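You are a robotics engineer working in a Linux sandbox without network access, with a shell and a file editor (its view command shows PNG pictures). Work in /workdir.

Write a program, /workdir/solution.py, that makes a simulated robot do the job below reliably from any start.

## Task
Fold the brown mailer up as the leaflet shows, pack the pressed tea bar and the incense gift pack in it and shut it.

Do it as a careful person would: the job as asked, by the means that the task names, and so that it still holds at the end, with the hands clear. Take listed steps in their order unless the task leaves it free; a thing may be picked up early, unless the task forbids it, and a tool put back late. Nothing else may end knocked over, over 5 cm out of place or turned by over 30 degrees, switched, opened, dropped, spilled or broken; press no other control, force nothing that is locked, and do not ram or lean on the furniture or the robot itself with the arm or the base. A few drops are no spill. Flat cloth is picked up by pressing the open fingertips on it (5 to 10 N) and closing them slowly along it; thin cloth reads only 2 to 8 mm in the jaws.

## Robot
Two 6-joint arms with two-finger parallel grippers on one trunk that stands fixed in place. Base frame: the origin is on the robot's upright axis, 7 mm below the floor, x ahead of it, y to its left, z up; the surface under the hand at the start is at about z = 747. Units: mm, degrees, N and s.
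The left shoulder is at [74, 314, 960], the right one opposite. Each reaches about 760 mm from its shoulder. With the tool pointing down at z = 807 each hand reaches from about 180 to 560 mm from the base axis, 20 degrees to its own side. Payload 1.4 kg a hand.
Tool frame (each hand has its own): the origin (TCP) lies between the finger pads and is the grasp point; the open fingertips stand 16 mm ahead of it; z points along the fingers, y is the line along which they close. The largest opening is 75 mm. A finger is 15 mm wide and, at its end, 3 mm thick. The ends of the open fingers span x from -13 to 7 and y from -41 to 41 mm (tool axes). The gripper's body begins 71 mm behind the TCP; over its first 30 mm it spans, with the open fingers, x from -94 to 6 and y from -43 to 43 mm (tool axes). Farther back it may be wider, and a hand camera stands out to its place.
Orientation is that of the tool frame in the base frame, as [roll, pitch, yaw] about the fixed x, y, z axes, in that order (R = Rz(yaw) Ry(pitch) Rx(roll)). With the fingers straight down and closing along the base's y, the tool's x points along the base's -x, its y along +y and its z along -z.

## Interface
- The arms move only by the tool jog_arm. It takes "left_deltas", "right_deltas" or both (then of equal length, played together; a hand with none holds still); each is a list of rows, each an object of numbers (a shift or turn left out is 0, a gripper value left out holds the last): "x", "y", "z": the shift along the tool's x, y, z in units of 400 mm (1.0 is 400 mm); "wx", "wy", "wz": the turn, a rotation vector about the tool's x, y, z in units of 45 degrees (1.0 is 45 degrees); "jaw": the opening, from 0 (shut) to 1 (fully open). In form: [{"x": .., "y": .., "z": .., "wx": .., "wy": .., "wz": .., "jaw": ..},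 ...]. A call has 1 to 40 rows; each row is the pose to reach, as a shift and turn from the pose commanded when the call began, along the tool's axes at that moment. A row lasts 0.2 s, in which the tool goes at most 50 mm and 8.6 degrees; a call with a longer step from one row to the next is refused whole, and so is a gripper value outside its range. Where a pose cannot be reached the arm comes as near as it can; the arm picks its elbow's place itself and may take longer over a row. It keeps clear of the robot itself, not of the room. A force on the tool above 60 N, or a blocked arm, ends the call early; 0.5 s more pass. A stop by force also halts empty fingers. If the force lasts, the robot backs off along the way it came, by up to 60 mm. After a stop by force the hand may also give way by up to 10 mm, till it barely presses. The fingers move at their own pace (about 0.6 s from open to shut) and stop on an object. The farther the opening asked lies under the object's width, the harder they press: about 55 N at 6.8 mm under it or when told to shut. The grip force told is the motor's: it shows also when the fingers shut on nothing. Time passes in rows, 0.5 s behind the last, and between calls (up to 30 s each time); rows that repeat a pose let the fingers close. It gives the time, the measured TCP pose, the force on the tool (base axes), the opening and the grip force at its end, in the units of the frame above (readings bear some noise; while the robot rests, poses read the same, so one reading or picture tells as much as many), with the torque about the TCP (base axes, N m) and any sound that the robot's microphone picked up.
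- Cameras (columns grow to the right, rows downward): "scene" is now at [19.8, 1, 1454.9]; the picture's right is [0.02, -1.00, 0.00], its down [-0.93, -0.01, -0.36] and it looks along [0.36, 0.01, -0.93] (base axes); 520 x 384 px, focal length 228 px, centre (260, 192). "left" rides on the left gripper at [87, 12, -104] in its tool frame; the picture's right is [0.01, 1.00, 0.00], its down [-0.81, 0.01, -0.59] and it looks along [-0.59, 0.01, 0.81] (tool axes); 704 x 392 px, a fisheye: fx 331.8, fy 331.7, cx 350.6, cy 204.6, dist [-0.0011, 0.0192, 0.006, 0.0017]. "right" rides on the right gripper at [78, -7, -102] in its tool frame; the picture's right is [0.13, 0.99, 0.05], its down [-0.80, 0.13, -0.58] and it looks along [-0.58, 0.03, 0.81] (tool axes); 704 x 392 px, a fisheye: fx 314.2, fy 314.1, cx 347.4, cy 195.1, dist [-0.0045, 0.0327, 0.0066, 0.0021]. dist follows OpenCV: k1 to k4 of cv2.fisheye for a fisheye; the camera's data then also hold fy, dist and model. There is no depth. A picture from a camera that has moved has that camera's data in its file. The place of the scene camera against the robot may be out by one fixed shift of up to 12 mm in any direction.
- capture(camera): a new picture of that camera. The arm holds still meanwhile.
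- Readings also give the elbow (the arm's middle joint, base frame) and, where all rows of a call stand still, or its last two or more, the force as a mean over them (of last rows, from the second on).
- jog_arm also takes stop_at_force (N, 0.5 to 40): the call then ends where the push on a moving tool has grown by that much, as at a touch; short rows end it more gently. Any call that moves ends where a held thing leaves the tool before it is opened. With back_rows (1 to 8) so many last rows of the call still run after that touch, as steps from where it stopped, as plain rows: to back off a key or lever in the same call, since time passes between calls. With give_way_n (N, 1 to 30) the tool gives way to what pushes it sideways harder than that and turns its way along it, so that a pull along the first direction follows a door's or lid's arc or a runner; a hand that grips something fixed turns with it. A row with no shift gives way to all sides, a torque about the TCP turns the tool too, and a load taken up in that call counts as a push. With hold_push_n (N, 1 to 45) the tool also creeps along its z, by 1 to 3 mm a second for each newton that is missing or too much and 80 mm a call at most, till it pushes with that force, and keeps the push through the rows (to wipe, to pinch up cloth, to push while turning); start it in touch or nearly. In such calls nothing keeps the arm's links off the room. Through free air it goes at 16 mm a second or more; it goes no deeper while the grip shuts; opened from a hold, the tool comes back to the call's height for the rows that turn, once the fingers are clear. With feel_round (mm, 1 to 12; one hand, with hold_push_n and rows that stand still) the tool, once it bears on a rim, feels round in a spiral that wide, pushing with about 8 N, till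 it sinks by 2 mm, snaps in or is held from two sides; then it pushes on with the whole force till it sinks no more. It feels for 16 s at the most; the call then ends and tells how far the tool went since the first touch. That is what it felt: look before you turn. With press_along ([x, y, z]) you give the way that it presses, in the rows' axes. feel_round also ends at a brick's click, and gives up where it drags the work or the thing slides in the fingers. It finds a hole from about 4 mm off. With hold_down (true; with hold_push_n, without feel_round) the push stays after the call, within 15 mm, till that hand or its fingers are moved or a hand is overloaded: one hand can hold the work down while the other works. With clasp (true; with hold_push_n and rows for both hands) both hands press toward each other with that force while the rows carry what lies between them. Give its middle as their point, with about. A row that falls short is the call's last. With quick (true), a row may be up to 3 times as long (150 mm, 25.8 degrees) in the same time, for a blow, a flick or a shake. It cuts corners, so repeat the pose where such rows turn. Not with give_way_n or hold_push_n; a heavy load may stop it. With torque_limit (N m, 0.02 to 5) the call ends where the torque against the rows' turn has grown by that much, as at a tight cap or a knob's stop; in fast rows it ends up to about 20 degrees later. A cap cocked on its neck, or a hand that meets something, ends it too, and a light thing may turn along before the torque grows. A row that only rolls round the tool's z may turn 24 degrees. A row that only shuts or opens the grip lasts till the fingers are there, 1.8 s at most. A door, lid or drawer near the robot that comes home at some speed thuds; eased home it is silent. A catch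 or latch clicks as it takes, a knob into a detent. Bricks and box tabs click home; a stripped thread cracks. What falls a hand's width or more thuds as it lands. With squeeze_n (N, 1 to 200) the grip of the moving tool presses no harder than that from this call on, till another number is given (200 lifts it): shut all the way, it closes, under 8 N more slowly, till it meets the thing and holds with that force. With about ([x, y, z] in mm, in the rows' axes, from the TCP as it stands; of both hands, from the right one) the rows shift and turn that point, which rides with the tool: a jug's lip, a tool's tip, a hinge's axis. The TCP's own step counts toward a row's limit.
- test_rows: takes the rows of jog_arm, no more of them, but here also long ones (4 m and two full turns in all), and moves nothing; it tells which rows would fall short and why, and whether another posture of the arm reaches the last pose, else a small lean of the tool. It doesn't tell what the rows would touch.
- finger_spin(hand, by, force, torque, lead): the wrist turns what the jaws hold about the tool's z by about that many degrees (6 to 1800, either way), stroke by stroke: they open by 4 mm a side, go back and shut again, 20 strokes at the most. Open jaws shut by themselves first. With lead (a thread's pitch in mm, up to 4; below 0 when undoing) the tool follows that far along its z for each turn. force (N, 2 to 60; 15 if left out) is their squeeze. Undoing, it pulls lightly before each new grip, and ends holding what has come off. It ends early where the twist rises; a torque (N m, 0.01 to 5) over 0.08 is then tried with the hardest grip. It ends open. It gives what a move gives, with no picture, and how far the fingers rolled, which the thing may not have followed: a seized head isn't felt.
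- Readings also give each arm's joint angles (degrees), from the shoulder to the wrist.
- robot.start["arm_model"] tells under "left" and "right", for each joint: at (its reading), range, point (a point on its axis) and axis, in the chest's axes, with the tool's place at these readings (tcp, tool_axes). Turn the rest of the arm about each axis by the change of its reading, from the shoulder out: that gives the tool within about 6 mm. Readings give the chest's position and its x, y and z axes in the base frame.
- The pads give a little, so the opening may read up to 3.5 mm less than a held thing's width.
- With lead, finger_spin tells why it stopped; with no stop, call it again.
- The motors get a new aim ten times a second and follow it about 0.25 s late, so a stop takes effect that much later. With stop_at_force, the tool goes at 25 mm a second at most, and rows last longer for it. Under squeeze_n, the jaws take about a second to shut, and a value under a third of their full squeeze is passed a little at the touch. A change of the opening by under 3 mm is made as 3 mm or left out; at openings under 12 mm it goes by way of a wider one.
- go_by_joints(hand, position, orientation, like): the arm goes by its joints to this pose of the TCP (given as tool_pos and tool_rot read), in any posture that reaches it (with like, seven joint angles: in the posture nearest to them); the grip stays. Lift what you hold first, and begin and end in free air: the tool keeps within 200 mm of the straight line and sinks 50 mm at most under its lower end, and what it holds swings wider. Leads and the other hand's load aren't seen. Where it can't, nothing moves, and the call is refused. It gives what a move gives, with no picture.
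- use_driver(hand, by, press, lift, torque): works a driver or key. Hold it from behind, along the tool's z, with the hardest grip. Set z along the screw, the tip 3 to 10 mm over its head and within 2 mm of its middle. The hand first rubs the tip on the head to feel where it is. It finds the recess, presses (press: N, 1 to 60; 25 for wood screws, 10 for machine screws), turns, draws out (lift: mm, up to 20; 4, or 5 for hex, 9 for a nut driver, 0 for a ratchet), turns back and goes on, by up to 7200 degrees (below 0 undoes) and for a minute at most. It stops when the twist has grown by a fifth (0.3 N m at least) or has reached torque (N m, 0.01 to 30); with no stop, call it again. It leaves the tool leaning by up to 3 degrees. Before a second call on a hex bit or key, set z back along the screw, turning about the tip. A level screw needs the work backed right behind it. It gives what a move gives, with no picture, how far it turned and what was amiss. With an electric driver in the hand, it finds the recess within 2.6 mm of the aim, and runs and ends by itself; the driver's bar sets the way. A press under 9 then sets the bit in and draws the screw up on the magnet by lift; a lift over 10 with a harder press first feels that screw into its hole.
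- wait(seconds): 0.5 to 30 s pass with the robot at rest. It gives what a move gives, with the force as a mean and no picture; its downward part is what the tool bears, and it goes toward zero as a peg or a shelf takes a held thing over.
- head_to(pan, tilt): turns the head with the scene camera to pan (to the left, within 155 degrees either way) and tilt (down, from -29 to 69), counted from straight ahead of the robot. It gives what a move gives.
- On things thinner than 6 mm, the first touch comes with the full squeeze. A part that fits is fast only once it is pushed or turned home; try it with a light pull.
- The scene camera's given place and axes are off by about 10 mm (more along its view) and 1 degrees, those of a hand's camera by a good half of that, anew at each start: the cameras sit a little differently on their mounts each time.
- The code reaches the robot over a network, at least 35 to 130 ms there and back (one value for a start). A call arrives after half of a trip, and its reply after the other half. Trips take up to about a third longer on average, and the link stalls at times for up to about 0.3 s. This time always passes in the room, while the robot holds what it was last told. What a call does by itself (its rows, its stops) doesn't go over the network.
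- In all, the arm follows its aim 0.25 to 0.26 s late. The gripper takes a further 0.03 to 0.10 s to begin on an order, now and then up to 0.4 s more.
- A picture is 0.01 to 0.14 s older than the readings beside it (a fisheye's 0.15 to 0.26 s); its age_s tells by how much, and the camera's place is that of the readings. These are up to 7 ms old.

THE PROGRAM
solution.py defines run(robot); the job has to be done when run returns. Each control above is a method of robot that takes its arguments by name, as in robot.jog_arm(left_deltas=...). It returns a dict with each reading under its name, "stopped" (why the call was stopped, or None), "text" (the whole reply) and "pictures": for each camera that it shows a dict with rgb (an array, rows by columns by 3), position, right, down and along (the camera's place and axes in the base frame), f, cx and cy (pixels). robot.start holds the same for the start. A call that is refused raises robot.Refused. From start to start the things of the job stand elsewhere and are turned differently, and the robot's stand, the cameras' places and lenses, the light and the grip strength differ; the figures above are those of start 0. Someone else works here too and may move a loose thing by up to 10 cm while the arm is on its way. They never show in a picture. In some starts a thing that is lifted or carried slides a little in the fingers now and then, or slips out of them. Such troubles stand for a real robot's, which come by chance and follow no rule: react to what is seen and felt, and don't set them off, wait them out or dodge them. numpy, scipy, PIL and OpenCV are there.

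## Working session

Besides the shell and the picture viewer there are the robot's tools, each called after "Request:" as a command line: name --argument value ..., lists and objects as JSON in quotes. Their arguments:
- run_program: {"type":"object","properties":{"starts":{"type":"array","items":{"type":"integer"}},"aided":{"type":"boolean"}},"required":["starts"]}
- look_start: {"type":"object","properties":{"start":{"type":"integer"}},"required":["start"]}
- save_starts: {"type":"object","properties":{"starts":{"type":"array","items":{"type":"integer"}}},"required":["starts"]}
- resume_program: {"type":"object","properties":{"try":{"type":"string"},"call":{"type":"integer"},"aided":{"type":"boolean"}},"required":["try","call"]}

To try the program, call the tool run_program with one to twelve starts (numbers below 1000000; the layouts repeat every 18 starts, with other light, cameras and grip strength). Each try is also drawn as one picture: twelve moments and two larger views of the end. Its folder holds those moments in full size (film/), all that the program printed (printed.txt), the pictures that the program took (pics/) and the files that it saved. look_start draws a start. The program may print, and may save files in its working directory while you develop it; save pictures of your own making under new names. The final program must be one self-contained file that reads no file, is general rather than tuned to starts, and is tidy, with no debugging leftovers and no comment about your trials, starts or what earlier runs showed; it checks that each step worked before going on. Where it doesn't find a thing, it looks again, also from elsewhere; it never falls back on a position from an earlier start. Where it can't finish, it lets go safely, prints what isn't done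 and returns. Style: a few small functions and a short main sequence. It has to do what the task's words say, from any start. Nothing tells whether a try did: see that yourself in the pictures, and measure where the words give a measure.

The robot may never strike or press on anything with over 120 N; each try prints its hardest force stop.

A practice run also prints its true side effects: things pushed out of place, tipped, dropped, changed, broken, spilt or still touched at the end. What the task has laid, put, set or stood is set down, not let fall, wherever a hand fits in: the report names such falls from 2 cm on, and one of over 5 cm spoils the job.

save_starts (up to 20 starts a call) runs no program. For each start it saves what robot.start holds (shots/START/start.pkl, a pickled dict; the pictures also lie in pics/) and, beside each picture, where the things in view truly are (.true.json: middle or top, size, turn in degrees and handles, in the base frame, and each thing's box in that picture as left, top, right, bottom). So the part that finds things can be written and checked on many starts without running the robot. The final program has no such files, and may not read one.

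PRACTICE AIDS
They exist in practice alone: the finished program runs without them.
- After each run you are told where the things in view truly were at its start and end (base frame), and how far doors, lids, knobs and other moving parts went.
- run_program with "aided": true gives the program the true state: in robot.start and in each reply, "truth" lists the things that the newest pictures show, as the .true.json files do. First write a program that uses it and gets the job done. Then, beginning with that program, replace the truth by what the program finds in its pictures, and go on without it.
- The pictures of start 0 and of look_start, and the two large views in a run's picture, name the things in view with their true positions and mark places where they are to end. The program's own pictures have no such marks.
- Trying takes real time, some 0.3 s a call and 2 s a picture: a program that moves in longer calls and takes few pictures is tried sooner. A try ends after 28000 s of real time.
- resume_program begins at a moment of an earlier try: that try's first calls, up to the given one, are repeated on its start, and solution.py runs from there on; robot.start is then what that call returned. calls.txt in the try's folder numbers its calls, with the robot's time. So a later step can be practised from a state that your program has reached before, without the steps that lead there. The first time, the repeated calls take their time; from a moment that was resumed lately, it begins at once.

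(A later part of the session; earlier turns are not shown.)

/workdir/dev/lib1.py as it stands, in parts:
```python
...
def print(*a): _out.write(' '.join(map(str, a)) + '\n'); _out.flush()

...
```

```bash
cd /workdir && cat src/4_vision.py
```

```text
# ---------------------------------------------------------------- pictures

# The outline of a finger as its camera sees it, from the middle of its tip's inner edge.
FINGER = vec((-55.9, 2.1, -60), (-6.3, -0.5, -2), (5.8, 0, -0.3), (7, 2.5, -0.8),
             (7.8, 6.8, -29.2), (9.1, 23.2, -71.8))
TEA, INCENSE = 'pressed tea bar', 'incense gift pack'
THICK = 17.0  # of either carton
CELL = 4  # mm to a cell of the maps of the table
GROUND = np.dstack(np.meshgrid(np.arange(-200, 1040, CELL), np.arange(-900, 900, CELL)))


def sample(image, pixels):
    """The image's values at an array of (column, row)."""
    pixels = np.atleast_2d(pixels).astype(np.float32)
    grid = pixels.reshape(len(pixels), -1, 2)
    values = cv2.remap(image, grid, None, cv2.INTER_CUBIC, borderMode=cv2.BORDER_REPLICATE)
    return values.reshape(pixels.shape[:-1] + image.shape[2:])


def block(*spans):
    return vec(*itertools.product(*spans))


def filled(shape, outline):
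    """The mask that the mailer's panels cover, from the pixels of their rim points."""
    mask = np.zeros(shape, np.uint8)
    for panel in np.split(np.round(4 * outline).astype(np.int32), np.flatnonzero(np.diff(RIM_PANEL)) + 1):
        cv2.fillPoly(mask, [panel], 1, shift=2)
    return mask


def patches(mask):
    return cv2.findContours(mask, cv2.RETR_EXTERNAL, cv2.CHAIN_APPROX_NONE)[0]


def distance_to(mask):
    return CELL * cv2.distanceTransform((mask == 0).astype(np.uint8), cv2.DIST_L2, 0).clip(0, 999)


def at_place(ground_map, points):
    """What a map of the table holds under points."""
    return sample(ground_map, (points[..., :2] - GROUND[0, 0]) / CELL)


def hand_parts(pose):
    """The fingers, body and camera of a hand, each as the corners of a convex piece."""
    finger = np.r_[block((-7, 7), (0, 3), (0,)), block((-70, 9), (0, 26), (-72, -84))]
    parts = [(finger + Y * pose.gap / 2) * (1, side, 1) for side in (1, -1)]
    parts += [block((-94, 9), (-45, 45), (-78, -125)), block((-78, -10), (-34, 34), (-125, -225))]
    parts += [block((0, 105), (-22, 22), (-105, -150))]
    return [pose.p + part @ pose.R.T for part in parts]


def arm_parts(arm, pose):
    """The upper arm, the forearm, the wrist and the motor that stands out from the wrist."""
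    joints, spindles, _, _ = arm.chain(arm.solve(pose))
    motor = [joints[4] + arm.side * spindles[4] * out for out in (55, 85)]
    forearm = [*joints[2:4], joints[2] + 60 * np.cross(unit(joints[3] - joints[2]), spindles[2])]
    ball = unit(block(*[(-1, 0, 1)] * 3))
    return [np.vstack([point + size * ball for point in points])
            for points, size in ((joints[1:3], 42), (forearm, 42), (joints[3:5], 33), (motor, 33))]


class View:
    """A picture, with the best knowledge of where it was taken from."""

    def __init__(self, picture):
        self.lens = {key: value for key, value in picture.items() if key != 'rgb'}
        self.eye = vec(*picture['position'])
        self.axes = np.c_[picture['right'], picture['down'], picture['along']]
        self.rgb = cv2.GaussianBlur(picture['rgb'].astype(np.float32), (0, 0), 0.7) + 6
        red, green, blue = cv2.split(np.log(self.rgb))
        self.warmth = red - blue
        self.tint = {TEA: green - np.maximum(red, blue), INCENSE: np.minimum(red, blue) - green}
        self.hidden = (self.rgb.max(2) < 14).astype(np.uint8)
        self.hidden[[0, -1]] = self.hidden[:, [0, -1]] = 1
        self.on_table = np.ones_like(self.hidden)
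        self.pivot, self.doubt, self.tones = self.eye, np.zeros(6), None

    def project(self, points):
        lens, local = self.lens, (points - self.eye) @ self.axes
        off = norm(local[..., :2]) + 1e-9
        angle = np.arctan2(off, local[..., 2])
        if 'dist' in lens:
            angle = np.minimum(angle, 1.8)
            radius = angle * np.polyval([*lens['dist'][::-1], 1], angle ** 2)
        else:
            radius = np.tan(np.minimum(angle, 1.5))
        focal = vec(lens['f'], lens.get('fy', lens['f']))
        return local[..., :2] * (radius / off)[..., None] * focal + (lens['cx'], lens['cy'])

    def across(self, points, ways, outward):
        """Edges in the picture: their pixels, their normals, and pixels per mm outward."""
        pixels = self.project(points)
        normals = unit(self.project(points + 0.1 * ways) - pixels)[:, ::-1] * (1, -1)
        scale = dot(normals, self.project(points + 0.1 * outward) - pixels) / 0.1
        return pixels, normals * np.sign(scale)[:, None], abs(scale)

    def hide(self, corners):
        """Mark what a convex piece of the robot covers."""
        points = (corners[:, None] + corners[None]).reshape(-1, 3) / 2
        points = points[unit(points - self.eye) @ self.axes[:, 2] > 0]
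        if len(points) > 2:
            cv2.fillConvexPoly(self.hidden, cv2.convexHull(self.project(points).astype(np.int32)), 1)

    def shows(self, pixels, margin=4):
        grown = cv2.dilate(self.hidden, np.ones((2 * margin + 1,) * 2))
        return sample(grown.astype(np.float32), pixels) < 0.5

    def from_above(self, image, height, grid=GROUND):
        """The image laid out on a level plane, and which of that the view shows."""
        pixels = self.project(np.dstack([grid, np.full(grid.shape[:2], height)]))
        return sample(image, pixels), self.shows(pixels, 1)

    def shadow(self, points, height):
        """Where the rays through points meet a level plane."""
        rays = points - self.eye
        return self.eye[:2] + rays[:, :2] * (height - self.eye[2]) / rays[:, 2:]

    def nudge(self, change):
        turn = rot(change[3:])
        self.eye = self.pivot + change[:3] + turn @ (self.eye - self.pivot)
        self.axes, self.pivot = turn @ self.axes, self.pivot + change[:3]

    def tones_around(self, place):
        """The warmth of the table and that of the card."""
        around = self.project(place + block(range(-260, 261, 10), range(-260, 261, 10), (0,)))
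        seen = sample(self.warmth, around[self.shows(around, 8)].reshape(-1, 2).tolist() + [(0, 0)])
        cold, warm = np.percentile(seen, (5, 97))
        for _ in range(3):
            middle = (cold + warm) / 2
            cold, warm = np.median(seen[seen <= middle]), np.percentile(seen[seen >= middle], 70)
        return cold, warm

    def learn_colours(self, mailer):
        """Scale the picture's warmth so that the table reads 0 and the card 1."""
        cold, warm = self.tones = self.tones or self.tones_around(mailer.origin)
        self.card = ((self.warmth - cold) / max(warm - cold, 0.5)).astype(np.float32)
        self.card[np.maximum(*self.tint.values()) > 0.14] = 0.6
        self.vote = (4 * (self.card - 0.6)).clip(-1, np.float32(0.7) * self.on_table) * (self.hidden == 0)


def match_rims(view, mailer, rims, reach):
    """Find the card's outline against the table near where the model has it.

    Gives the numbers of the rim points found, their outward directions, the pixels per mm
    that way, and by how many pixels each has to move outward.
    """
    points, ways, normals, _ = rims
    rays = unit(points - view.eye)
    outward = unit(np.cross(ways, rays))
    outward *= np.sign(dot(outward, np.cross(ways, normals)))[:, None]
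    points = points + normals * BOARD / 2 * np.sign(dot(normals, outward))[:, None]
    pixels, across, scale = view.across(points, ways, outward)
    beyond = points + outward * np.maximum(vec(1, 4)[:, None], vec(1, 3.5)[:, None] / (scale + 0.01))[..., None]
    free = np.isinf(mailer.depth(view.eye, unit(beyond - view.eye))).all(0)
    chosen = np.flatnonzero(free & view.shows(pixels))
    if not len(chosen):
        return chosen, outward[chosen], scale[chosen], scale[chosen]
    offsets = np.arange(-reach - 3, reach + 3.01, 0.25)
    lines = pixels[chosen, None] + across[chosen, None] * offsets[:, None]
    card = sample(view.card, lines)
    brown = sample(view.rgb[..., 0] - np.float32(np.exp(view.tones[0])) * view.rgb[..., 2], lines)
    drop = (brown[:, 8:-16] - brown[:, 16:-8]) * (card[:, :-24] > 0.7) * (abs(card[:, 24:]) < 0.25)
    drop *= view.shows(lines[:, 12:-12], 2) * (1 - 0.5 * abs(offsets[12:-12]) / reach)
    found = drop.max(1) > 4
    chosen = chosen[found]
    return chosen, outward[chosen], scale[chosen], offsets[12:-12][drop[found].argmax(1)]


def fit(mailer, views, doubt, reaches=(20, 14, 9, 6, 4, 3)):
    """Move the model, and each view within its own doubt, until their outlines agree.

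    doubt holds how far the origin and the angles may be off. Gives the number of rim points
    that agree, and the doubt that is left.
    """
    doubts = np.concatenate([doubt] + [view.doubt for view in views])
    moved = np.zeros(len(doubts))
    for view in views:
        view.learn_colours(mailer)
    for reach in reaches:
        rims, rows, misses, widths = mailer.rims(), [], [], []
        for k, view in enumerate(views):
            near = reach if 'dist' in view.lens else max(reach / 3, 1.5)
            chosen, outward, scale, miss = match_rims(view, mailer, rims, near)
            row = np.zeros((len(chosen), len(doubts)))
            row[:, :len(doubt)] = np.einsum('nij,nj->ni', rims[3][chosen], outward)
            lever = np.radians(np.cross(rims[0][chosen] - view.pivot, outward))
            row[:, len(doubt) + 6 * k:][:, :6] = -np.c_[outward, lever]
            rows.append(row * scale[:, None] * doubts)
            misses.append(miss)
            widths.append(np.full(len(miss), near / 4))
        rows, misses, widths = np.vstack(rows), np.concatenate(misses), np.concatenate(widths)
        step = np.zeros(len(doubts))
        for _ in range(8):
            weights = 0.3 / (widths ** 2 + (rows @ step - misses) ** 2)
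            system = rows.T @ (rows * weights[:, None]) + np.eye(len(doubts))
            step = np.linalg.solve(system, rows.T @ (weights * misses) - moved)
        moved += step
        change = step * doubts
        mailer.origin = mailer.origin + change[:3]
        mailer.angle = {name: mailer.angle[name] + by for name, by in zip(NAMES, change[3:])}
        for view, by in zip(views, change[len(doubt):].reshape(-1, 6)):
            view.nudge(by)
    left = np.sqrt(np.diag(np.linalg.inv(system))) * doubts
    return int((abs(rows @ step - misses) < 1.5 * widths).sum()), left[:len(doubt)]


def doubts(place=0.0, yaw=0.0, angles=(), others=0.0, height=0.0):
    """How far the mailer's place and angles may be off, in the order of the fit's unknowns."""
    return vec(place, place, height, yaw, *(dict(angles).get(name, others) for name in NAMES[1:]))


def search_place(view, mailer, turns):
    """Search the head's picture for the mailer as it is folded. Gives a score and the mailer."""
    half, height, found = 90, mailer.origin[2], []
    view.learn_colours(mailer)
    votes = np.prod(view.from_above(view.vote, height), 0, np.float32)
    places = GROUND[half:-half, half:-half]
    unlikely = np.minimum(norm(places - mailer.origin[:2]) / 400, 0.03)
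    for turn in turns:
        other = mailer.folded({'base': wrap(mailer.angle['base'] + turn)})
        shadow = view.shadow(other.outline(), height) - other.origin[:2]
        inside = filled((2 * half + 1,) * 2, shadow / CELL + half).astype(np.float32)
        ring = cv2.dilate(inside, np.ones((11, 11))) - inside
        shape = (inside / inside.sum() - ring / ring.sum()) / 1.7
        scores = cv2.matchTemplate(votes, shape, cv2.TM_CCORR) - unlikely - min(abs(turn) / 400, 0.02)
        other.origin[:2] = places.reshape(-1, 2)[scores.argmax()]
        found.append((scores.max(), other))
    return max(found, key=lambda each: each[0])


def search_folds(views, mailer, expected):
    """Fold the model so that it covers the card in the views best, favouring what is expected."""
    scales = [(norm(view.eye - mailer.origin) / view.lens['f']) ** 2 for view in views]

    def worth(other):
        outline = other.outline()
        covered = sum(scale * (view.vote * filled(view.vote.shape, view.project(outline))).sum()
                      for view, scale in zip(views, scales))
        return covered - 5 * sum(min(abs(other.angle[name] - angle), 60) for name, angle in expected.items())
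    for view in views:
        view.learn_colours(mailer)
    mailer = max((mailer.folded({name: share * angle + (1 - share) * mailer.angle[name]
                                 for name, angle in expected.items()}) for share in np.linspace(0, 1, 7)), key=worth)
    for name in expected:
        angles = [mailer.angle[name], *range(-7, 141, 7)]
        mailer = max((mailer.folded({name: angle}) for angle in angles), key=worth)
    return mailer


def missing(view, mailer):
    """The area (mm2) in which the view shows the table where the model has card."""
    view.learn_colours(mailer)
    scale = norm(view.eye - mailer.origin) / view.lens['f']
    margin = np.ones((1 + 2 * round(6 / scale),) * 2)
    inside = cv2.erode(filled(view.card.shape, view.project(mailer.outline())), margin)
    return scale ** 2 * np.sum(inside & (view.card < 0.25) & (view.hidden == 0))


def estimate(views, mailer, expected, turns):
    """The mailer as the head's and the hands' views show it, or None where they don't agree."""
    _, found = max((search_place(views[0], mailer.folded(folds), turns) for folds in ({}, expected)),
                   key=lambda each: each[0])
    expected = {name: mailer.angle[name] for name in ('lid', 'tuck')} | expected
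    guesses, results = [mailer], []
    if norm(found.origin - mailer.origin) > 9 or abs(wrap(found.angle['base'] - mailer.angle['base'])) > 3:
        guesses.append(found.folded(mailer.angle | {'base': found.angle['base']}))
    for guess in guesses:
        for reaches in ((30, 20, 14, 9, 6), (14, 9, 6, 4, 3)):
            guess = search_folds(views, guess, expected)
            count, _ = fit(guess, views, doubts(8, 3, others=4), reaches)
        results.append((count, guess))
    count, best = max(results, key=lambda each: each[0])
    best.quality = count, [round(missing(view, best)) for view in views]  #DEV
    return best if count > 200 and missing(views[0], best) < 2500 else None


@dataclass(frozen=True)
class Good:
    """A small carton: the middle of its underside, and the way and sizes in which it lies."""
    middle: np.ndarray
    way: np.ndarray
    length: float
    width: float


def find_good(view, name, table):
    """Find a carton by its colour; its footprint lies within its shadows on two planes."""
    tint = view.tint[name] * (view.hidden == 0)
    coarse, shown = view.from_above(tint, table + THICK)
    coarse = cv2.GaussianBlur(coarse.clip(0) * shown, (0, 0), 1.5) * (abs(GROUND - (430, 0)) < (330, 750)).all(2)
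    if coarse.max() < 0.14:
        return None
    grid = GROUND.reshape(-1, 2)[coarse.argmax()] + np.dstack(np.meshgrid(*[np.arange(-140, 141)] * 2))
    fine, shown = view.from_above(tint, table + THICK, grid)
    mask = cv2.morphologyEx(np.uint8((fine > 0.45 * coarse.max()) & shown), cv2.MORPH_OPEN, np.ones((2, 2)))
    labels = cv2.connectedComponents(cv2.dilate(mask, np.ones((11, 11))))[1]
    points = grid[(labels == labels[140, 140]) & (mask > 0)]
    if len(points) < 500:
        return None
    top = cv2.convexHull(points.astype(np.float32))[:, 0]
    bottom = view.shadow(np.c_[top, np.full(len(top), table + THICK)], table).astype(np.float32)
    area, common = cv2.intersectConvexConvex(top, bottom)
    if not 600 < area < 7500:
        return None
    middle, sizes, yaw = cv2.minAreaRect(common)
    return Good(vec(*middle, table), rot((yaw + 90 * (sizes[1] > sizes[0])) * Z) @ X, max(sizes), min(sizes))


def footprint(*mailers):
    """A map of how far each place lies from the card."""
    return distance_to(sum(filled(GROUND.shape[:2], (mailer.outline()[:, :2] - GROUND[0, 0]) / CELL)
                           for mailer in mailers))


class Table:
    """The free table top: its outline, and maps of the distances to its edge and to the leaflet."""

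    def __init__(self, view, mailer):
        view.learn_colours(mailer)
        height, apart = mailer.origin[2], footprint(mailer)
        (card, shown), (light, _) = (view.from_above(image, height) for image in (view.card, view.rgb.min(2)))
        bare = distance_to(distance_to(~shown | (abs(card) > 0.24)) > 6) <= 6
        _, labels, sizes, _ = cv2.connectedComponentsWithStats(np.uint8(bare | (apart < 16)))
        hull = cv2.convexHull(np.argwhere((bare & (labels == 1 + sizes[1:, 4].argmax())).T))
        top = cv2.fillConvexPoly(np.zeros(bare.shape, np.uint8), hull, 1)
        pale = shown & ~bare & (apart > 12) & (GROUND[..., 0] > 400) & (light > 1.3 * np.median(light[apart == 0]))
        pale = cv2.morphologyEx(np.uint8(pale), cv2.MORPH_CLOSE, np.ones((3, 3)))
        leaflet = cv2.fillPoly(0 * pale, [patch for patch in patches(pale) if cv2.contourArea(patch) > 400], 1)
        self.to_edge, self.to_leaflet = distance_to(top == 0), distance_to(leaflet)
        outline = GROUND[0, 0] + CELL * max(patches(top & (self.to_leaflet > 8)), key=cv2.contourArea)[:, 0]
        self.outline = np.c_[outline, np.full(len(outline), height)]

    def place_near(self, ideal, *needs):
        """The place nearest to the ideal one that best meets needs of (distance map, distance)."""
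        short = sum((least - distances).clip(0) for distances, least in needs)
        return GROUND.reshape(-1, 2)[(norm(GROUND - ideal) + 3 * short).argmin()].astype(float)


def find_mount(view, gap):
    """Correct a hand camera's place in its tool's axes, from the outline of the open fingers."""
    points, ways = [], []
    for side in (1, -1):
        corners = (FINGER + Y * gap / 2) * (1, side, 1)
        for a, b, count in zip(corners, corners[1:], (12, 3, 2, 8, 10)):
            points += list(np.linspace(a, b, count + 2)[1:-1])
            ways += [side * unit(b - a)] * count
    points, ways = np.array(points), np.array(ways)
    outward = unit(np.cross(ways, points - view.eye))
    light = view.rgb.max(2)
    shifts = block(*[np.arange(-19.2, 19.3, 1.6)] * 3)
    pixels, across = view.project(points - shifts[:, None]), view.across(points, ways, outward)[1]
    smooth = cv2.GaussianBlur(np.log(light + 14), (0, 0), 1.5)
    scores = np.tanh(4 * (sample(smooth, pixels + 3 * across) - sample(smooth, pixels - 3 * across)))
    eye, turn, change = view.eye, view.axes, np.r_[shifts[scores.mean(1).argmax()], 0, 0, 0]

    def misses(change, goals=0.0):
        view.eye, view.axes = eye + change[:3], turn @ rot(change[3:])
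        return np.r_[dot(view.project(points) - goals, across) / 0.4, change / vec(5, 5, 5, 0.4, 0.4, 0.4)]
    for reach in (5, 3, 2):
        misses(change)
        offsets = np.arange(-reach - 1, reach + 1.01, 0.125)
        lines = view.project(points)[:, None] + across[:, None] * offsets[:, None]
        values = sample(light, lines)
        goals = lines[np.arange(len(lines)), 8 + (values[:, 16:] - values[:, :-16]).argmax(1)]
        change = least_squares(misses, change, args=(goals,), loss='cauchy', f_scale=reach).x
    return eye + change[:3], turn @ rot(change[3:])
```

```bash
cd /workdir && ./a 076_start102 194 206; ./a 076_start102 406 420;  ./a 076_start102 472 486; ./a 076_start102 502 516; cat src/2_arm.py
```

```text
194 r[-26.8 -7.5 81.9] F[-2 -2 0] g0.0/45 | 
196 r[-26.3 -6.7 4.6] F[0 0 3] g0.0/45 | F=78 M(365, -13, 750, -1, 0)
197 r[-26.1 -10.6 1.2] F[-2 0 22] g0.0/44 | M(365, -13, 749, -1, 0)
198 l[-24.9 283. 72.1] F[-3 -1 0] g0.0/45 | 
200 l[-27.2 118.9 65.3] F[2 2 -1] g0.0/44 |
201 l[-26.4 32.5 40.2] F[-2 1 2] g0.0/44 | 
202 | 
203 l[-25.4 88.5 37.7] F[-1 -1 1] g0.0/44 | 
204 r[-24.4 -49.6 105.9] F[1 1 -2] g0.0/44 | M(364, -13, 750, -1, 0)
205 l[-26.7 201.1 78.3] F[-1 -2 1] g0.0/45 r[-22.6 -200.4 99.3] F[-2 0 -1] g0.0/45 | 
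206 l[4.9 300.6 151.4] F[0 0 -2] g74.9/0 r[15. -259.8 151.9] F[1 1 0] g74.9/0 | 
 look 209 pics 60 (743, [0, 0, 0]) [359. -13.2] -1 err [-5. -0.2] 0.0 Rfe=4 | true F=78 Tk=9
> raise_back @209
406 | 
MARK ears 406
> raise_side 1 @406
407 l[-201.5 -61.6 91.5] F[0 2 0] g49.9/0 r[236.5 -12. 50.2] F[0 1 1] g0.0/44 | 
408 l[-29.6 -61.8 91.2] F[-2 -1 0] g49.9/0 r[236.6 -12. 50.2] F[1 0 0] g0.0/44 | 
410 l[-30.1 -61.6 29.2] F[0 0 0] g2.2/58 r[232.3 -16. 3.8] F[0 -1 1] g0.0/44 | F=84 M(398, 2, 750, -89, 0)
412 l[-34. -63. 41.6] F[2 1 0] g2.2/58 | F=82 Lo=4 M(396, 4, 762, -89, 6)
413 r[207.5 -11.2 5.2] F[1 0 -2] g0.0/44 | M(397, 4, 762, -89, 6)
414 l[-31.6 -66.1 26.2] F[-4 -1 12] g2.2/58 | Ri=3.9 F=85 Rt=4.4 Ro=8 Lo=1 M(396, 5, 750, -89, 0)
415 r[93.4 -12.2 66.2] F[7 -1 3] g0.0/45 | Rt=5.6 Ri=1.4 Ro=92 Rfe=117 Rbe=94 M(396, 9, 749, -88, 0)
416 | Rfe=117
417 r[178.7 -10.2 42.3] F[-1 -1 1] g0.0/44 | Rt=1.2 Ro=51 Rfe=90 Rbe=81 M(396, 9, 750, -88, 0)
418 l[-30.9 -59.7 156.4] F[-1 -1 -1] g50.2/0 | F=83 M(395, 8, 749, -88, 0)
419 l[-200.6 -62.7 156. ] F[2 2 1] g50.2/0 r[178.4 -10.7 42.7] F[0 -1 1] g0.0/45 | 
420 l[-280.2 32.5 149.5] F[1 -3 0] g74.9/0 r[279.8 25.7 150.8] F[1 0 -1] g74.9/0 | 
 look 423 pics 111 (750, [0, 0, 0]) [391.2 8.6] -88 err [-3.8 0.6] 0.2 Rfe=10 Lfe=7 | true F=83 Ro=51
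472 | 
MARK side1 472
> raise_side -1 @472
473 l[-236.2 -11.5 51.1] F[-1 1 1] g0.0/44 r[203.2 -43.9 92.9] F[-1 2 0] g49.9/0 | 
474 l[-236.2 -11.6 51. ] F[1 1 1] g0.0/44 r[28.3 -55.6 91.1] F[3 -1 0] g49.9/0 | B=89
476 l[-233.5 -12.2 4.1] F[-1 0 1] g0.0/45 r[29.2 -55.3 31.1] F[1 1 2] g2.2/58 | F=90 Lid=0 M(387, -8, 754, -93, 5)
478 r[32. -56.8 41.8] F[-2 3 -2] g2.2/58 | M(386, -10, 767, -93, 7)
479 l[-207.7 -10.4 4.5] F[-2 3 -2] g0.0/44 | M(386, -11, 766, -93, 6)
480 r[29.5 -56.8 29.7] F[3 -1 15] g2.2/58 | Li=4.6 Lt=5.3 Lo=9 M(387, -10, 754, -94, 5)
481 l[-85.8 -14.1 61.1] F[-1 1 -2] g0.0/44 | F=88 Lfe=74 Lbe=68 Lo=4 Lt=48.6 Li=-0.5 B=87 M(388, -10, 752, -94, 2)
482 | 
483 l[-178.2 -9.8 43. ] F[1 -2 1] g0.0/44 | Lt=45.5
484 r[31.3 -54.2 157.4] F[1 -1 0] g49.9/0 | M(386, -10, 749, -94, 0)
485 l[-177.9 -10. 43.7] F[1 -1 1] g0.0/44 r[202.6 -43.4 158.7] F[-2 2 2] g49.9/0 | 
486 l[-279.8 13.5 151. ] F[0 1 -1] g74.9/0 r[279.8 45.2 149. ] F[-1 -3 -1] g74.9/0 | Li=-1.5 Lt=36.1 Lo=3 M(386, 25, 749, -105, 0)
 look 489 pics 125 (862, [0, 0, 0]) [381. 23.6] -104 err [-5. -1.4] 0.6 Rfe=10 Lfe=19 Lbe=8 Lo=5 Lt=-25 Li=16 | true F=88 Lbe=68 Lo=3 Lt=36
carry left [-25, -1] 3
503 l[-236.4 -11.4 51.2] F[0 0 2] g0.0/41 r[200.6 -56.9 92.2] F[-1 3 -1] g49.9/0 | 
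504 l[-236.4 -11.3 51.2] F[0 0 2] g0.0/42 r[28.7 -56.1 91.4] F[2 -2 -1] g49.9/0 | 
506 l[-233.9 -12. 3.6] F[-1 0 1] g0.0/42 r[30. -57. 27.8] F[0 -1 0] g1.9/58 | M(398, 3, 753, -90, 4)
508 r[32.8 -57.3 40.7] F[-2 1 0] g1.9/58 | M(398, 2, 769, -89, 6)
509 l[-206.3 -10.9 5.1] F[-1 2 -2] g0.0/41 | 
510 r[30.2 -60.5 26.3] F[5 -1 13] g1.9/58 | M(396, 3, 752, -90, 3)
511 l[-89.2 -10.9 59.9] F[-1 0 -2] g0.0/41 | Lo=4 Li=0.6 Lt=48.6 M(396, 2, 752, -90, 2)
512 | 
513 l[-178.8 -9.2 43.6] F[1 -2 1] g0.0/42 | Lt=44.4
514 r[31.6 -54.9 156.6] F[1 1 -2] g49.9/0 | M(395, 2, 749, -90, 0)
515 l[-178.4 -9.5 44.2] F[1 -1 0] g0.0/42 r[198.8 -56.5 158.2] F[-2 1 1] g49.9/0 | 
516 l[-280.3 32. 150.7] F[1 -1 -2] g74.9/0 r[280.3 25.9 149.6] F[0 -2 -1] g74.9/0 | Li=-1.5 Lt=36.1 Lo=3 M(393, 41, 749, -103, 0)
 look 519 pics 134 (878, [0, 0, 0]) [388.3 40.1] -103 err [-4.7 -0.9] -0.1 Rfe=10 Rbe=-5 Lfe=18 Lt=-21 Li=19 | true 
carry left [-25, -1] 3
# ---------------------------------------------------------------- arms

TIP = 16.0
DOWN = axes(-Z, -X)
LIMITS = vec((-148, -88, 16, -88, 2, -118), (173, 118, 175, 88, 178, 118))
MOTOR_GIVE = np.degrees(1 / vec(80, 80, 80, 10, 10, 10))  # degrees per N m, shown by the readings
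LINK_GIVE = vec(0, 0, 0, 0.8, 0.8, 0.8)  # degrees per N m, not shown by them
FRICTION = vec(0.25, 0.78, 0.6, 0.45, 0.47, 0.42)  # how far a motor trails its command
PLAY = vec(0.2, 0, 0, 0, 0, 0)  # how far a link trails its motor
# Likely sizes of an arm's errors: its joint zeros, and the shift and tilt of its shoulder.
ARM_DOUBT = vec(0.6, 0.6, 0.6, 2.5, 2.5, 2.5, 8, 4, 0.5, 0.6, 0.6)


class Arm:
    """One arm: its kinematics, its calibration and what it was last told."""

    def __init__(self, name, side):
        self.name, self.side = name, side
        self.shoulder = vec(60, 300 * side, 960)
        self.errors = np.zeros(len(ARM_DOUBT))
        self.way = np.zeros(6)
        self.mount = self.aim = self.command = self.read = None
        self.adrift = False

    def chain(self, q):
        """The joints' places and axes, and the tool's place and axes."""
        side = self.side
        swing = rot(-side * q[0] * Z)
        across = swing[:, 1]
        upper = self.shoulder + 20 * swing[:, 0]
        elbow = upper + swing @ rot(q[1] * Y) @ vec(0, 0, 264)
        wrist = elbow + swing @ rot((q[1] + q[2] - 90) * Y) @ vec(245, 0, 60)
        pitch = swing @ rot((q[1] + q[2] + q[3] - 180) * Y)
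        hand = wrist - 74 * pitch[:, 2]
        tool = pitch @ rot(side * (q[4] - 90) * X) @ rot(side * q[5] * Z) @ DOWN
        places = vec(self.shoulder, upper, elbow, wrist, hand, hand)
        spindles = vec(-side * Z, across, across, across, side * pitch[:, 0], -side * tool[:, 2])
        return places, spindles, hand + tool @ vec(44, 0, 166.3 + TIP), tool

    def nominal(self, q):
        return Pose(*self.chain(q)[2:])

    def solve(self, pose):
        """The nominal joint angles of a pose; out of reach, they lie outside the limits."""
        hand = pose.p - pose.R @ vec(44, 0, 166.3 + TIP) - self.shoulder
        swing = atan2d(hand[1], hand[0])
        rest = Rotation.from_matrix(rot(-swing * Z) @ pose.R @ DOWN.T)
        pitch, lean, roll = rest.as_euler('YXZ', degrees=True)
        out, up = norm(hand[:2]) - 20 + 74 * sind(pitch), hand[2] + 74 * cosd(pitch)
        upper, fore = 264.0, 252.24
        stretch = (out ** 2 + up ** 2 - upper ** 2 - fore ** 2) / (2 * upper * fore)
        bend = math.degrees(math.acos(min(stretch, 1)))
        lift = atan2d(out, up) - atan2d(fore * sind(bend), upper + fore * cosd(bend))
        elbow = bend + 13.76 - 300 * max(stretch - 1, 0)
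        return vec(-self.side * swing, lift, elbow, pitch + 180 - lift - elbow,
                   90 + self.side * lean, self.side * roll)

    def torques(self, q, push):
        """The joints' torques from the hand's weight, and those needed for a push."""
        places, spindles, tip, tool = self.chain(q)

        def of(point, force):
            return dot(spindles, np.cross(point - places, force)) / 1000
        weight = of(tip + tool @ vec(-35, 0, -111), -8.8 * Z) + of(places[4], -7.0 * Z)
        return weight, of(tip, push[:3]) + spindles @ push[3:]

    def true_pose(self, q, way, push=np.zeros(6), errors=None):
        """Where the hand really is at these motor readings."""
        errors = self.errors if errors is None else errors
        weight, load = self.torques(q, push)
        pose = self.nominal(q + errors[:6] + LINK_GIVE * (weight - load) - PLAY * way)
        tilt = rot(vec(*errors[9:], 0))
        return Pose(self.shoulder + errors[6:9] + tilt @ (pose.p - self.shoulder), tilt @ pose.R)

    def links(self, pose):
        """The angles at which the links bring the hand really to a pose."""
        tilt = rot(vec(*self.errors[9:], 0)).T
        place = self.shoulder + tilt @ (pose.p - self.shoulder - self.errors[6:9])
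        return self.solve(Pose(place, tilt @ pose.R)) - self.errors[:6]

    def nearest(self, pose):
        """The same, but a pose that is too far away is drawn in at its height."""
        inward = unit((self.shoulder - pose.p) * (1, 1, 0))
        for by in range(0, 200, 3):
            q = self.links(pose.but(by * inward))
            if q[2] > 27 and q[3] < 87:
                break
        return q

    def margin(self, *poses):
        """How many degrees the poses leave to the nearest joint limit, or to a stretched elbow."""
        q = np.array([self.links(pose) for pose in poses])
        return min((q - LIMITS[0]).min(), (LIMITS[1] - q).min(), q[:, 2].min() - 35)

    def motors(self, q, way, push):
        """The motors' commands with which the links come to rest at q, pushing so."""
        weight, load = self.torques(q, push)
        return q + LINK_GIVE * (load - weight) + MOTOR_GIVE * load + (FRICTION + PLAY) * way

    def order(self, q, way, aim):
        """The same as a pose to command."""
        q = self.motors(q, way, aim.push)
        if abs(q - q.clip(*LIMITS)).max() > 8:
            raise Trouble(f'the {self.name} hand cannot reach {aim.p.round()}')
        return self.nominal(q.clip(*LIMITS)).but(gap=aim.gap)

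    @property
    def pose(self):
        pose = self.true_pose(self.solve(self.read), self.way, self.aim.push)
        return pose.but(gap=self.read.gap)


def rows_for(start, orders):
    """The rows of jog_arm that lead from a commanded pose through further ones."""
    rows = []
    for order in orders:
        shift = start.R.T @ (order.p - start.p - TIP * (order.R - start.R)[:, 2])
        numbers = [*shift / 400, *turn_of(start.R.T @ order.R) / 45, np.clip(order.gap / 75, 0, 1)]
        rows.append(dict(zip(('x', 'y', 'z', 'wx', 'wy', 'wz', 'jaw'), map(float, numbers))))
    return rows


class Rig:
    """Both arms, moved along paths of true poses."""

    def __init__(self, robot):
        self.robot, self.clicks = robot, 0
        self.left, self.right = self.arms = Arm('left', 1), Arm('right', -1)
        self.note(robot.wait(seconds=0.5))
        for arm in self.arms:
            arm.command = arm.aim = arm.read

    def note(self, reply):
        self.reply = reply
        self.clicks += reply['text'].count('click')
        for arm in self.arms:
            tool = Rotation.from_euler('xyz', reply[arm.name + '_tool_rot'], degrees=True).as_matrix()
            arm.read = Pose(reply[arm.name + '_tool_pos'] + TIP * tool[:, 2], tool,
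                            reply[arm.name + '_finger_gap'])

    def wait(self, seconds):
        self.note(self.robot.wait(seconds=seconds))

    def send(self, rows, **options):
        """Command rows of {arm: pose}. Card that gives way in the jaws ends a call and slackens
        both arms; they are then brought back to their commands and go on."""
        while rows:
            fine, last = [], {arm: arm.command for arm in self.arms}
            for row in rows:
                parts = max(last[arm].steps_to(pose, 46, 8.4) for arm, pose in row.items())
                fine += [last | {arm: last[arm].toward(pose, (k + 1) / parts) for arm, pose in row.items()}
                         for k in range(parts)]
                last = last | row
            moving, done = list(rows[0]), min(len(fine), 40)
            self.note(self.robot.jog_arm(**options, **{
                arm.name + '_deltas': rows_for(arm.command, [row[arm] for row in fine[:done]]) for arm in moving}))
            short = re.search(r'short by [1-9]', self.reply['text'])
            why = self.reply['stopped'] or ('a hand fell short' if short else '')
            for arm in self.arms:
                arm.command = arm.read.but(gap=fine[done - 1][arm].gap) if why else fine[done - 1][arm]
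                arm.adrift |= bool(why)
            if 'left the tool' in why:
                row = re.search(r'row (\d+)', self.reply['text'])
                moving, done = self.arms, (int(row[1]) if row else done) - 1
            elif why:
                for arm in self.arms:
                    arm.aim = arm.pose.but(gap=arm.command.gap)
                raise Trouble(why)
            rows = [{arm: row[arm] for arm in moving} for row in fine[done:]]

    def play(self, tracks, rest=0, **options):
        """Play tracks of (link angles, aim), one pair a row."""
        orders = {arm: [] for arm in tracks}
        for arm, track in tracks.items():
            before = arm.nearest(arm.aim)
            for q, aim in track + track[-1:] * rest:
                arm.way, before = np.clip(arm.way + (q - before) / 0.1, -1, 1), q
                orders[arm].append(arm.order(q, arm.way, aim))
        self.send([dict(zip(orders, row)) for row in zip(*orders.values())], **options)
        for arm, track in tracks.items():
            arm.aim = track[-1][1]

    def move(self, paths, speed=30, turn=6, **options):
        """Move hands in straight lines through their poses, at so many mm and degrees a row."""
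        paths = {arm: path if isinstance(path, list) else [path] for arm, path in paths.items()}
        tracks, at = {arm: [] for arm in paths}, {arm: arm.aim for arm in paths}
        for leg in range(max(map(len, paths.values()))):
            goals = {arm: path[min(leg, len(path) - 1)] for arm, path in paths.items()}
            count = max(max(at[arm].steps_to(goal, speed, turn),
                            math.ceil(norm(goal.push - at[arm].push) / 6),
                            math.ceil(abs(goal.gap - at[arm].gap) / min(2 * speed, 25)))
                        for arm, goal in goals.items())
            for arm, goal in goals.items():
                aims = [at[arm].toward(goal, (k + 1) / count) for k in range(count)]
                tracks[arm] += [(arm.nearest(aim), aim) for aim in aims]
            at = goals
        self.play(tracks, **options)

    def grip(self, arm, gap, squeeze=200.0):
        """Open or shut the jaws where the hand is."""
        self.play({arm: [(arm.nearest(arm.aim), arm.aim.but(gap=gap))]}, rest=4, squeeze_n=squeeze)

    def follow(self, stages, limit=math.inf, **options):
        """Move hands through stages of {arm: pose}, aiming past each by as much as they fall short."""
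        leads = dict.fromkeys(self.arms, 0.0)
        for stage in stages:
            for _ in range(3):
                self.move({arm: pose.but(leads[arm]) for arm, pose in stage.items()}, **options)
                misses = {arm: pose.p - arm.pose.p for arm, pose in stage.items()}
                leads |= {arm: (leads[arm] + 0.7 * miss).clip(-18, 18) for arm, miss in misses.items()}
                worst = norm(list(misses.values())).max()
                if worst < 3.5:
                    break
            if worst > limit:
                raise Trouble('the card does not give way')

    def swing(self, goals, **options):
        """Move hands through free air, each joint evenly."""
        for arm in goals:
            if arm.adrift:
                self.anchor(arm)
        ends = {arm: (arm.nearest(arm.aim), arm.nearest(goal)) for arm, goal in goals.items()}
        count = math.ceil(max(max(abs(b - a).max() / 6, 2) for a, b in ends.values()))
        self.play({arm: [(q, goals[arm]) for q in np.linspace(a, b, count + 1)[1:]]
                   for arm, (a, b) in ends.items()}, **options)

    def anchor(self, arm):
        """After a move that was cut short, give the arm a known command again."""
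        pose = arm.nominal(arm.solve(arm.read).clip(LIMITS[0] + 3, LIMITS[1] - 3))
        try:
            self.note(self.robot.go_by_joints(
                hand=arm.name, position=(pose.p - TIP * pose.R[:, 2]).tolist(),
                orientation=Rotation.from_matrix(pose.R).as_euler('xyz', degrees=True).tolist(),
                like=self.reply[arm.name + '_joint angles']))
        except self.robot.Refused:
            return
        arm.command, arm.adrift = pose.but(gap=arm.aim.gap), False
        arm.aim = arm.pose.but(gap=arm.aim.gap)
```

```bash
cd /workdir && ./a 076_start102 158 163; ./a 076_start102 179 190; ./a 076_start102 425 470
```

```text
158 l[-28.5 200.7 80.9] F[0 -1 1] g0.0/45 | 
159 l[-26.4 30.5 82.6] F[-2 1 0] g0.0/45 | 
161 l[-27. 29.9 2.5] F[-2 1 2] g0.0/44 | 
162 l[-30.5 35.6 -7.4] F[1 -2 18] g0.0/44 | M(364, -17, 749, -1, 0)
163 r[-24.9 -200.9 77.4] F[-1 0 0] g0.0/44 | 
179 l[-26.4 245.9 74.7] F[1 0 0] g74.9/0 | 
181 l[-27. 241.6 -1. ] F[-1 1 1] g74.9/0 | 
182 l[-34.7 244.9 -10.7] F[2 -1 31] g65.3/11 | M(364, -14, 750, -1, 0)
183 l[-39.8 242. -9.6] F[2 0 32] g65.3/10 | 
184 l[-40.7 242.6 -5.5] F[0 1 33] g65.0/16 | Tk=10
185 l[-40.2 242.4 -1. ] F[1 3 34] g64.3/13 | Tk=17
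186 l[-37.4 241.5 1.7] F[0 3 32] g64.0/10 | Tk=21
187 l[-39.3 242.7 -4.1] F[2 -2 32] g64.6/16 | Tk=11
188 l[-34.5 244.4 1.5] F[2 -2 13] g71.4/0 | Tk=9
189 l[-27. 241. 13.2] F[-1 -1 -1] g71.4/0 | 
190 l[-25.1 241.7 76.4] F[0 0 -1] g74.9/0 | 
 glance 411 [-1. 2.5 0. ] -1.0 ('Tk', 8, 9)
426 l[-168.1 9.4 103.6] F[-1 0 0] g60.2/0 | 
428 l[-78.7 8.7 72.5] F[0 0 2] g60.2/0 | 
429 l[-81.6 6.1 57.7] F[-2 -1 4] g59.8/0 | M(396, 8, 750, -88, 0)
430 l[-81. 8.5 59.8] F[0 -1 0] g60.2/0 | M(396, 8, 749, -88, 0)
431 l[-79.2 9.1 60.3] F[0 0 -2] g60.2/0 | 
432 l[-81.5 1.9 52.1] F[0 3 2] g45.8/0 | Lfe=88 Lbe=80 B=79 M(400, 8, 749, -89, 0)
433 l[-80.7 1.4 54. ] F[0 -1 2] g45.8/0 | Lfe=87 Lbe=79 B=80
434 l[-80.4 2.3 54. ] F[0 -2 1] g45.8/0 | M(401, 8, 749, -89, 0)
435 l[-82.1 1.8 46.9] F[-1 0 12] g31.4/0 | F=84 M(400, 8, 749, -89, 0)
436 l[-79.7 2.1 48.8] F[-3 -1 12] g31.0/0 | Lfe=88 B=81
437 l[-79.1 1.9 48.9] F[-3 -1 12] g31.0/0 | Lfe=90 Lbe=81
 glance 300 [4.6 -2.2 0. ] -88.6 ('F', 84, 84) ('B', 81, 81)
> bend_side 1 @439
440 r[110.3 -12.4 88.1] F[1 0 -1] g0.0/40 | Ro=84 Rbe=88
441 r[111.6 -13.1 73.2] F[2 2 0] g34.6/0 | Ri=4.6 Rt=6.6 Lfe=91 Lbe=82 Ro=90 Rbe=90
442 r[103.6 -15.6 66.6] F[4 0 3] g34.6/0 | Rt=18.8 Ri=10.3 Rfe=107 Ro=92 Rbe=101
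443 r[96.9 -15.5 58.1] F[2 0 5] g37.8/1 | Rt=49.8 Rfe=107 Lfe=92 Lbe=83 Rbe=100
444 r[96.1 -15.1 45.3] F[1 -1 8] g35.5/2 | Rt=78.9 Rfe=90 Ro=90 Ri=39.9 Rbe=94
445 | Rt=81.5 Ri=40.6
446 l[-80.2 -3.8 47.5] F[-1 0 11] g27.2/0 | Rt=84.4 F=86 B=83
> roll_side 1 @446
447 r[78.4 -7. 53.8] F[1 -1 -1] g50.6/0 | Rt=68.7 Ri=28.7 Ro=87 Lfe=93 Lbe=84 Rbe=89
448 r[78.4 -5.5 43. ] F[2 -3 2] g46.7/4 | Rt=78.1 Ri=36.4 Ro=90 Rbe=90
449 r[80.4 -2.6 33.4] F[2 -2 2] g37.8/1 | Ri=53.0 Rt=84.4 Ro=89 Lfe=94 Lbe=85 M(401, 9, 749, -89, 0)
450 r[84.6 -1.7 27.7] F[1 -1 4] g27.5/1 | Ri=69.2 Rt=86.0 Lfe=95 Rbe=89 Lbe=86 M(400, 10, 749, -89, 0)
451 r[85. -1.8 24.6] F[-1 0 4] g23.7/1 | Ri=74.9 Rbe=90
452 r[109.6 -8.3 24. ] F[-4 2 4] g9.9/58 | Ri=108.9 Ro=90 Rt=71.2 Rbe=90 Lbe=67 Lfe=80 B=84 M(394, -10, 750, -89, 0)
453 r[105.3 -5.1 25. ] F[7 -3 5] g8.6/58 | Ri=102.4 Rt=77.9 Lfe=82 F=87 B=85 M(397, -5, 750, -89, 0)
> sink_tabs 1 @453
454 r[109.9 -7.7 23. ] F[3 -2 12] g10.9/37 | Ri=96.8 Rt=83.7 M(397, -4, 749, -89, 0) heard: click, click
455 r[107.7 -5.8 23.3] F[6 -4 12] g14.7/37 | Ro=90 Ri=86.5 Rt=94.0 M(397, -4, 750, -89, 0)
456 r[108.3 -7.8 23.7] F[5 -3 14] g17.9/37 | Lfe=80 Lbe=65 M(396, -4, 750, -90, 0)
457 r[109.6 -9.1 24.5] F[6 -2 12] g22.1/35 | M(395, -4, 750, -90, 0)
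 pic 118 s
459 | 
460 r[107. -9.4 24.9] F[0 0 0] g30.4/0 | Ri=94.1 Rt=85.2 Lbe=57 Lfe=76 M(388, -8, 750, -93, 1)
461 r[180.7 -9.7 115.2] F[-2 3 0] g41.6/0 | Lbe=54 Lfe=74 Rw=-1 Ro=90 B=88 M(388, -9, 751, -93, 1)
> press_home 1 @461
462 r[168. -19.3 101.8] F[-1 -3 0] g41.6/0 | M(387, -9, 751, -93, 1)
464 r[78.4 -20.7 73.7] F[2 0 1] g41.6/0 | 
465 r[82.3 -22.4 59. ] F[1 1 21] g41.3/0 | Rt=91.9 Lbe=52 Lfe=72 Ri=88.5 Ro=90 F=91 M(387, -9, 749, -93, 0)
466 l[-138. 10.9 155.2] F[0 0 -1] g27.2/0 r[148.2 -19.9 150.6] F[0 -1 -2] g41.6/0 | Rt=90.7 Ro=90 Lbe=66 Tk=19 M(388, -8, 749, -93, 0)
467 l[-200.6 12.6 148.5] F[3 -2 1] g27.2/0 r[200.6 -19.8 143.6] F[-1 -2 1] g41.6/0 | 
468 l[-279.8 37.7 151.7] F[0 0 -1] g74.9/0 r[280.4 22.2 152. ] F[0 -1 -1] g74.6/0 | 
 look 471 pics 120 (934, [0, 0, 0]) [383.7 -9.1] -93 err [-4.3 -1.1] -0.4 Rfe=10 Rbe=-8 Lfe=22 Lbe=13 | true F=91 B=89 Rbe=90 Ro=90 Rt=91 Ri=89 Lfe=73 Lbe=66
```

```bash
cd /workdir && for d in runs/06[6-9]_* runs/07[0-46]_*; do python3 - $d <<'E'
import sys,re
d=sys.argv[1]
try: L=open(d+'/out.txt').read().split('\n')
except: sys.exit()
o=[];on=False
for l in L:
    if l.startswith('> raise_back'): on=True; o.append('|')
    elif on and 'glance' in l: o.append(re.findall(r"'Tk', (-?\d+), (-?\d+)",l)[0][1])
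    elif on and l.startswith('  look'): o.append('-> '+' '.join(re.findall(r'\b(?:B|Lid|Tk)=-?\d+',l.split('| true')[1]))); on=False
print(d[5:],' '.join(o))
E
done
```

```text
066_start25 | 6 20 -> B=63 Tk=18
066_start27 | 8 24 -> B=62 Tk=21
066_start30 
066_start31 | 9 25 -> B=57 Tk=25
066_start32 | 7 -> Tk=17 | -> B=60
066_start34 | 6 20 -> B=11 Lid=74 Tk=-2
067_start34 
068_start34 
069_start30 | 10 -> Tk=7 | -> Tk=13 | -> B=62 Tk=16
069_start33 | 6 21 -> B=61 Tk=20
069_start34 | 6 20 -> B=62 Tk=18
069_start48 | 10 -> B=60 Tk=7
069_start51 | 6 22 -> B=63 Tk=20
069_start52 | -> Tk=6 | 19 -> B=62 Tk=17
070_start36 | 9 -> B=59 Tk=7
070_start37 | 10 -> B=59 Tk=7
070_start38 | 9 -> Tk=9 | 25 -> B=62 Tk=22
070_start39 | 9 -> B=37 Tk=7 | -> B=64
070_start40 | 9 -> B=37 Tk=7 | -> B=63
070_start41 | 9 -> B=57 Tk=7
070_start42 | 10 26 -> B=63 Tk=21
070_start43 | 9 -> B=46 Tk=7
070_start44 | 9 26 -> B=63 Tk=20
070_start45 | 10 -> B=54 Tk=8
071_start34 
072_start38 
073_start38 
074_start38 
076_start102 | 9 -> Tk=9 | ->  | 23 -> B=60 Tk=20
076_start107 | 9 -> B=63 Tk=8
```

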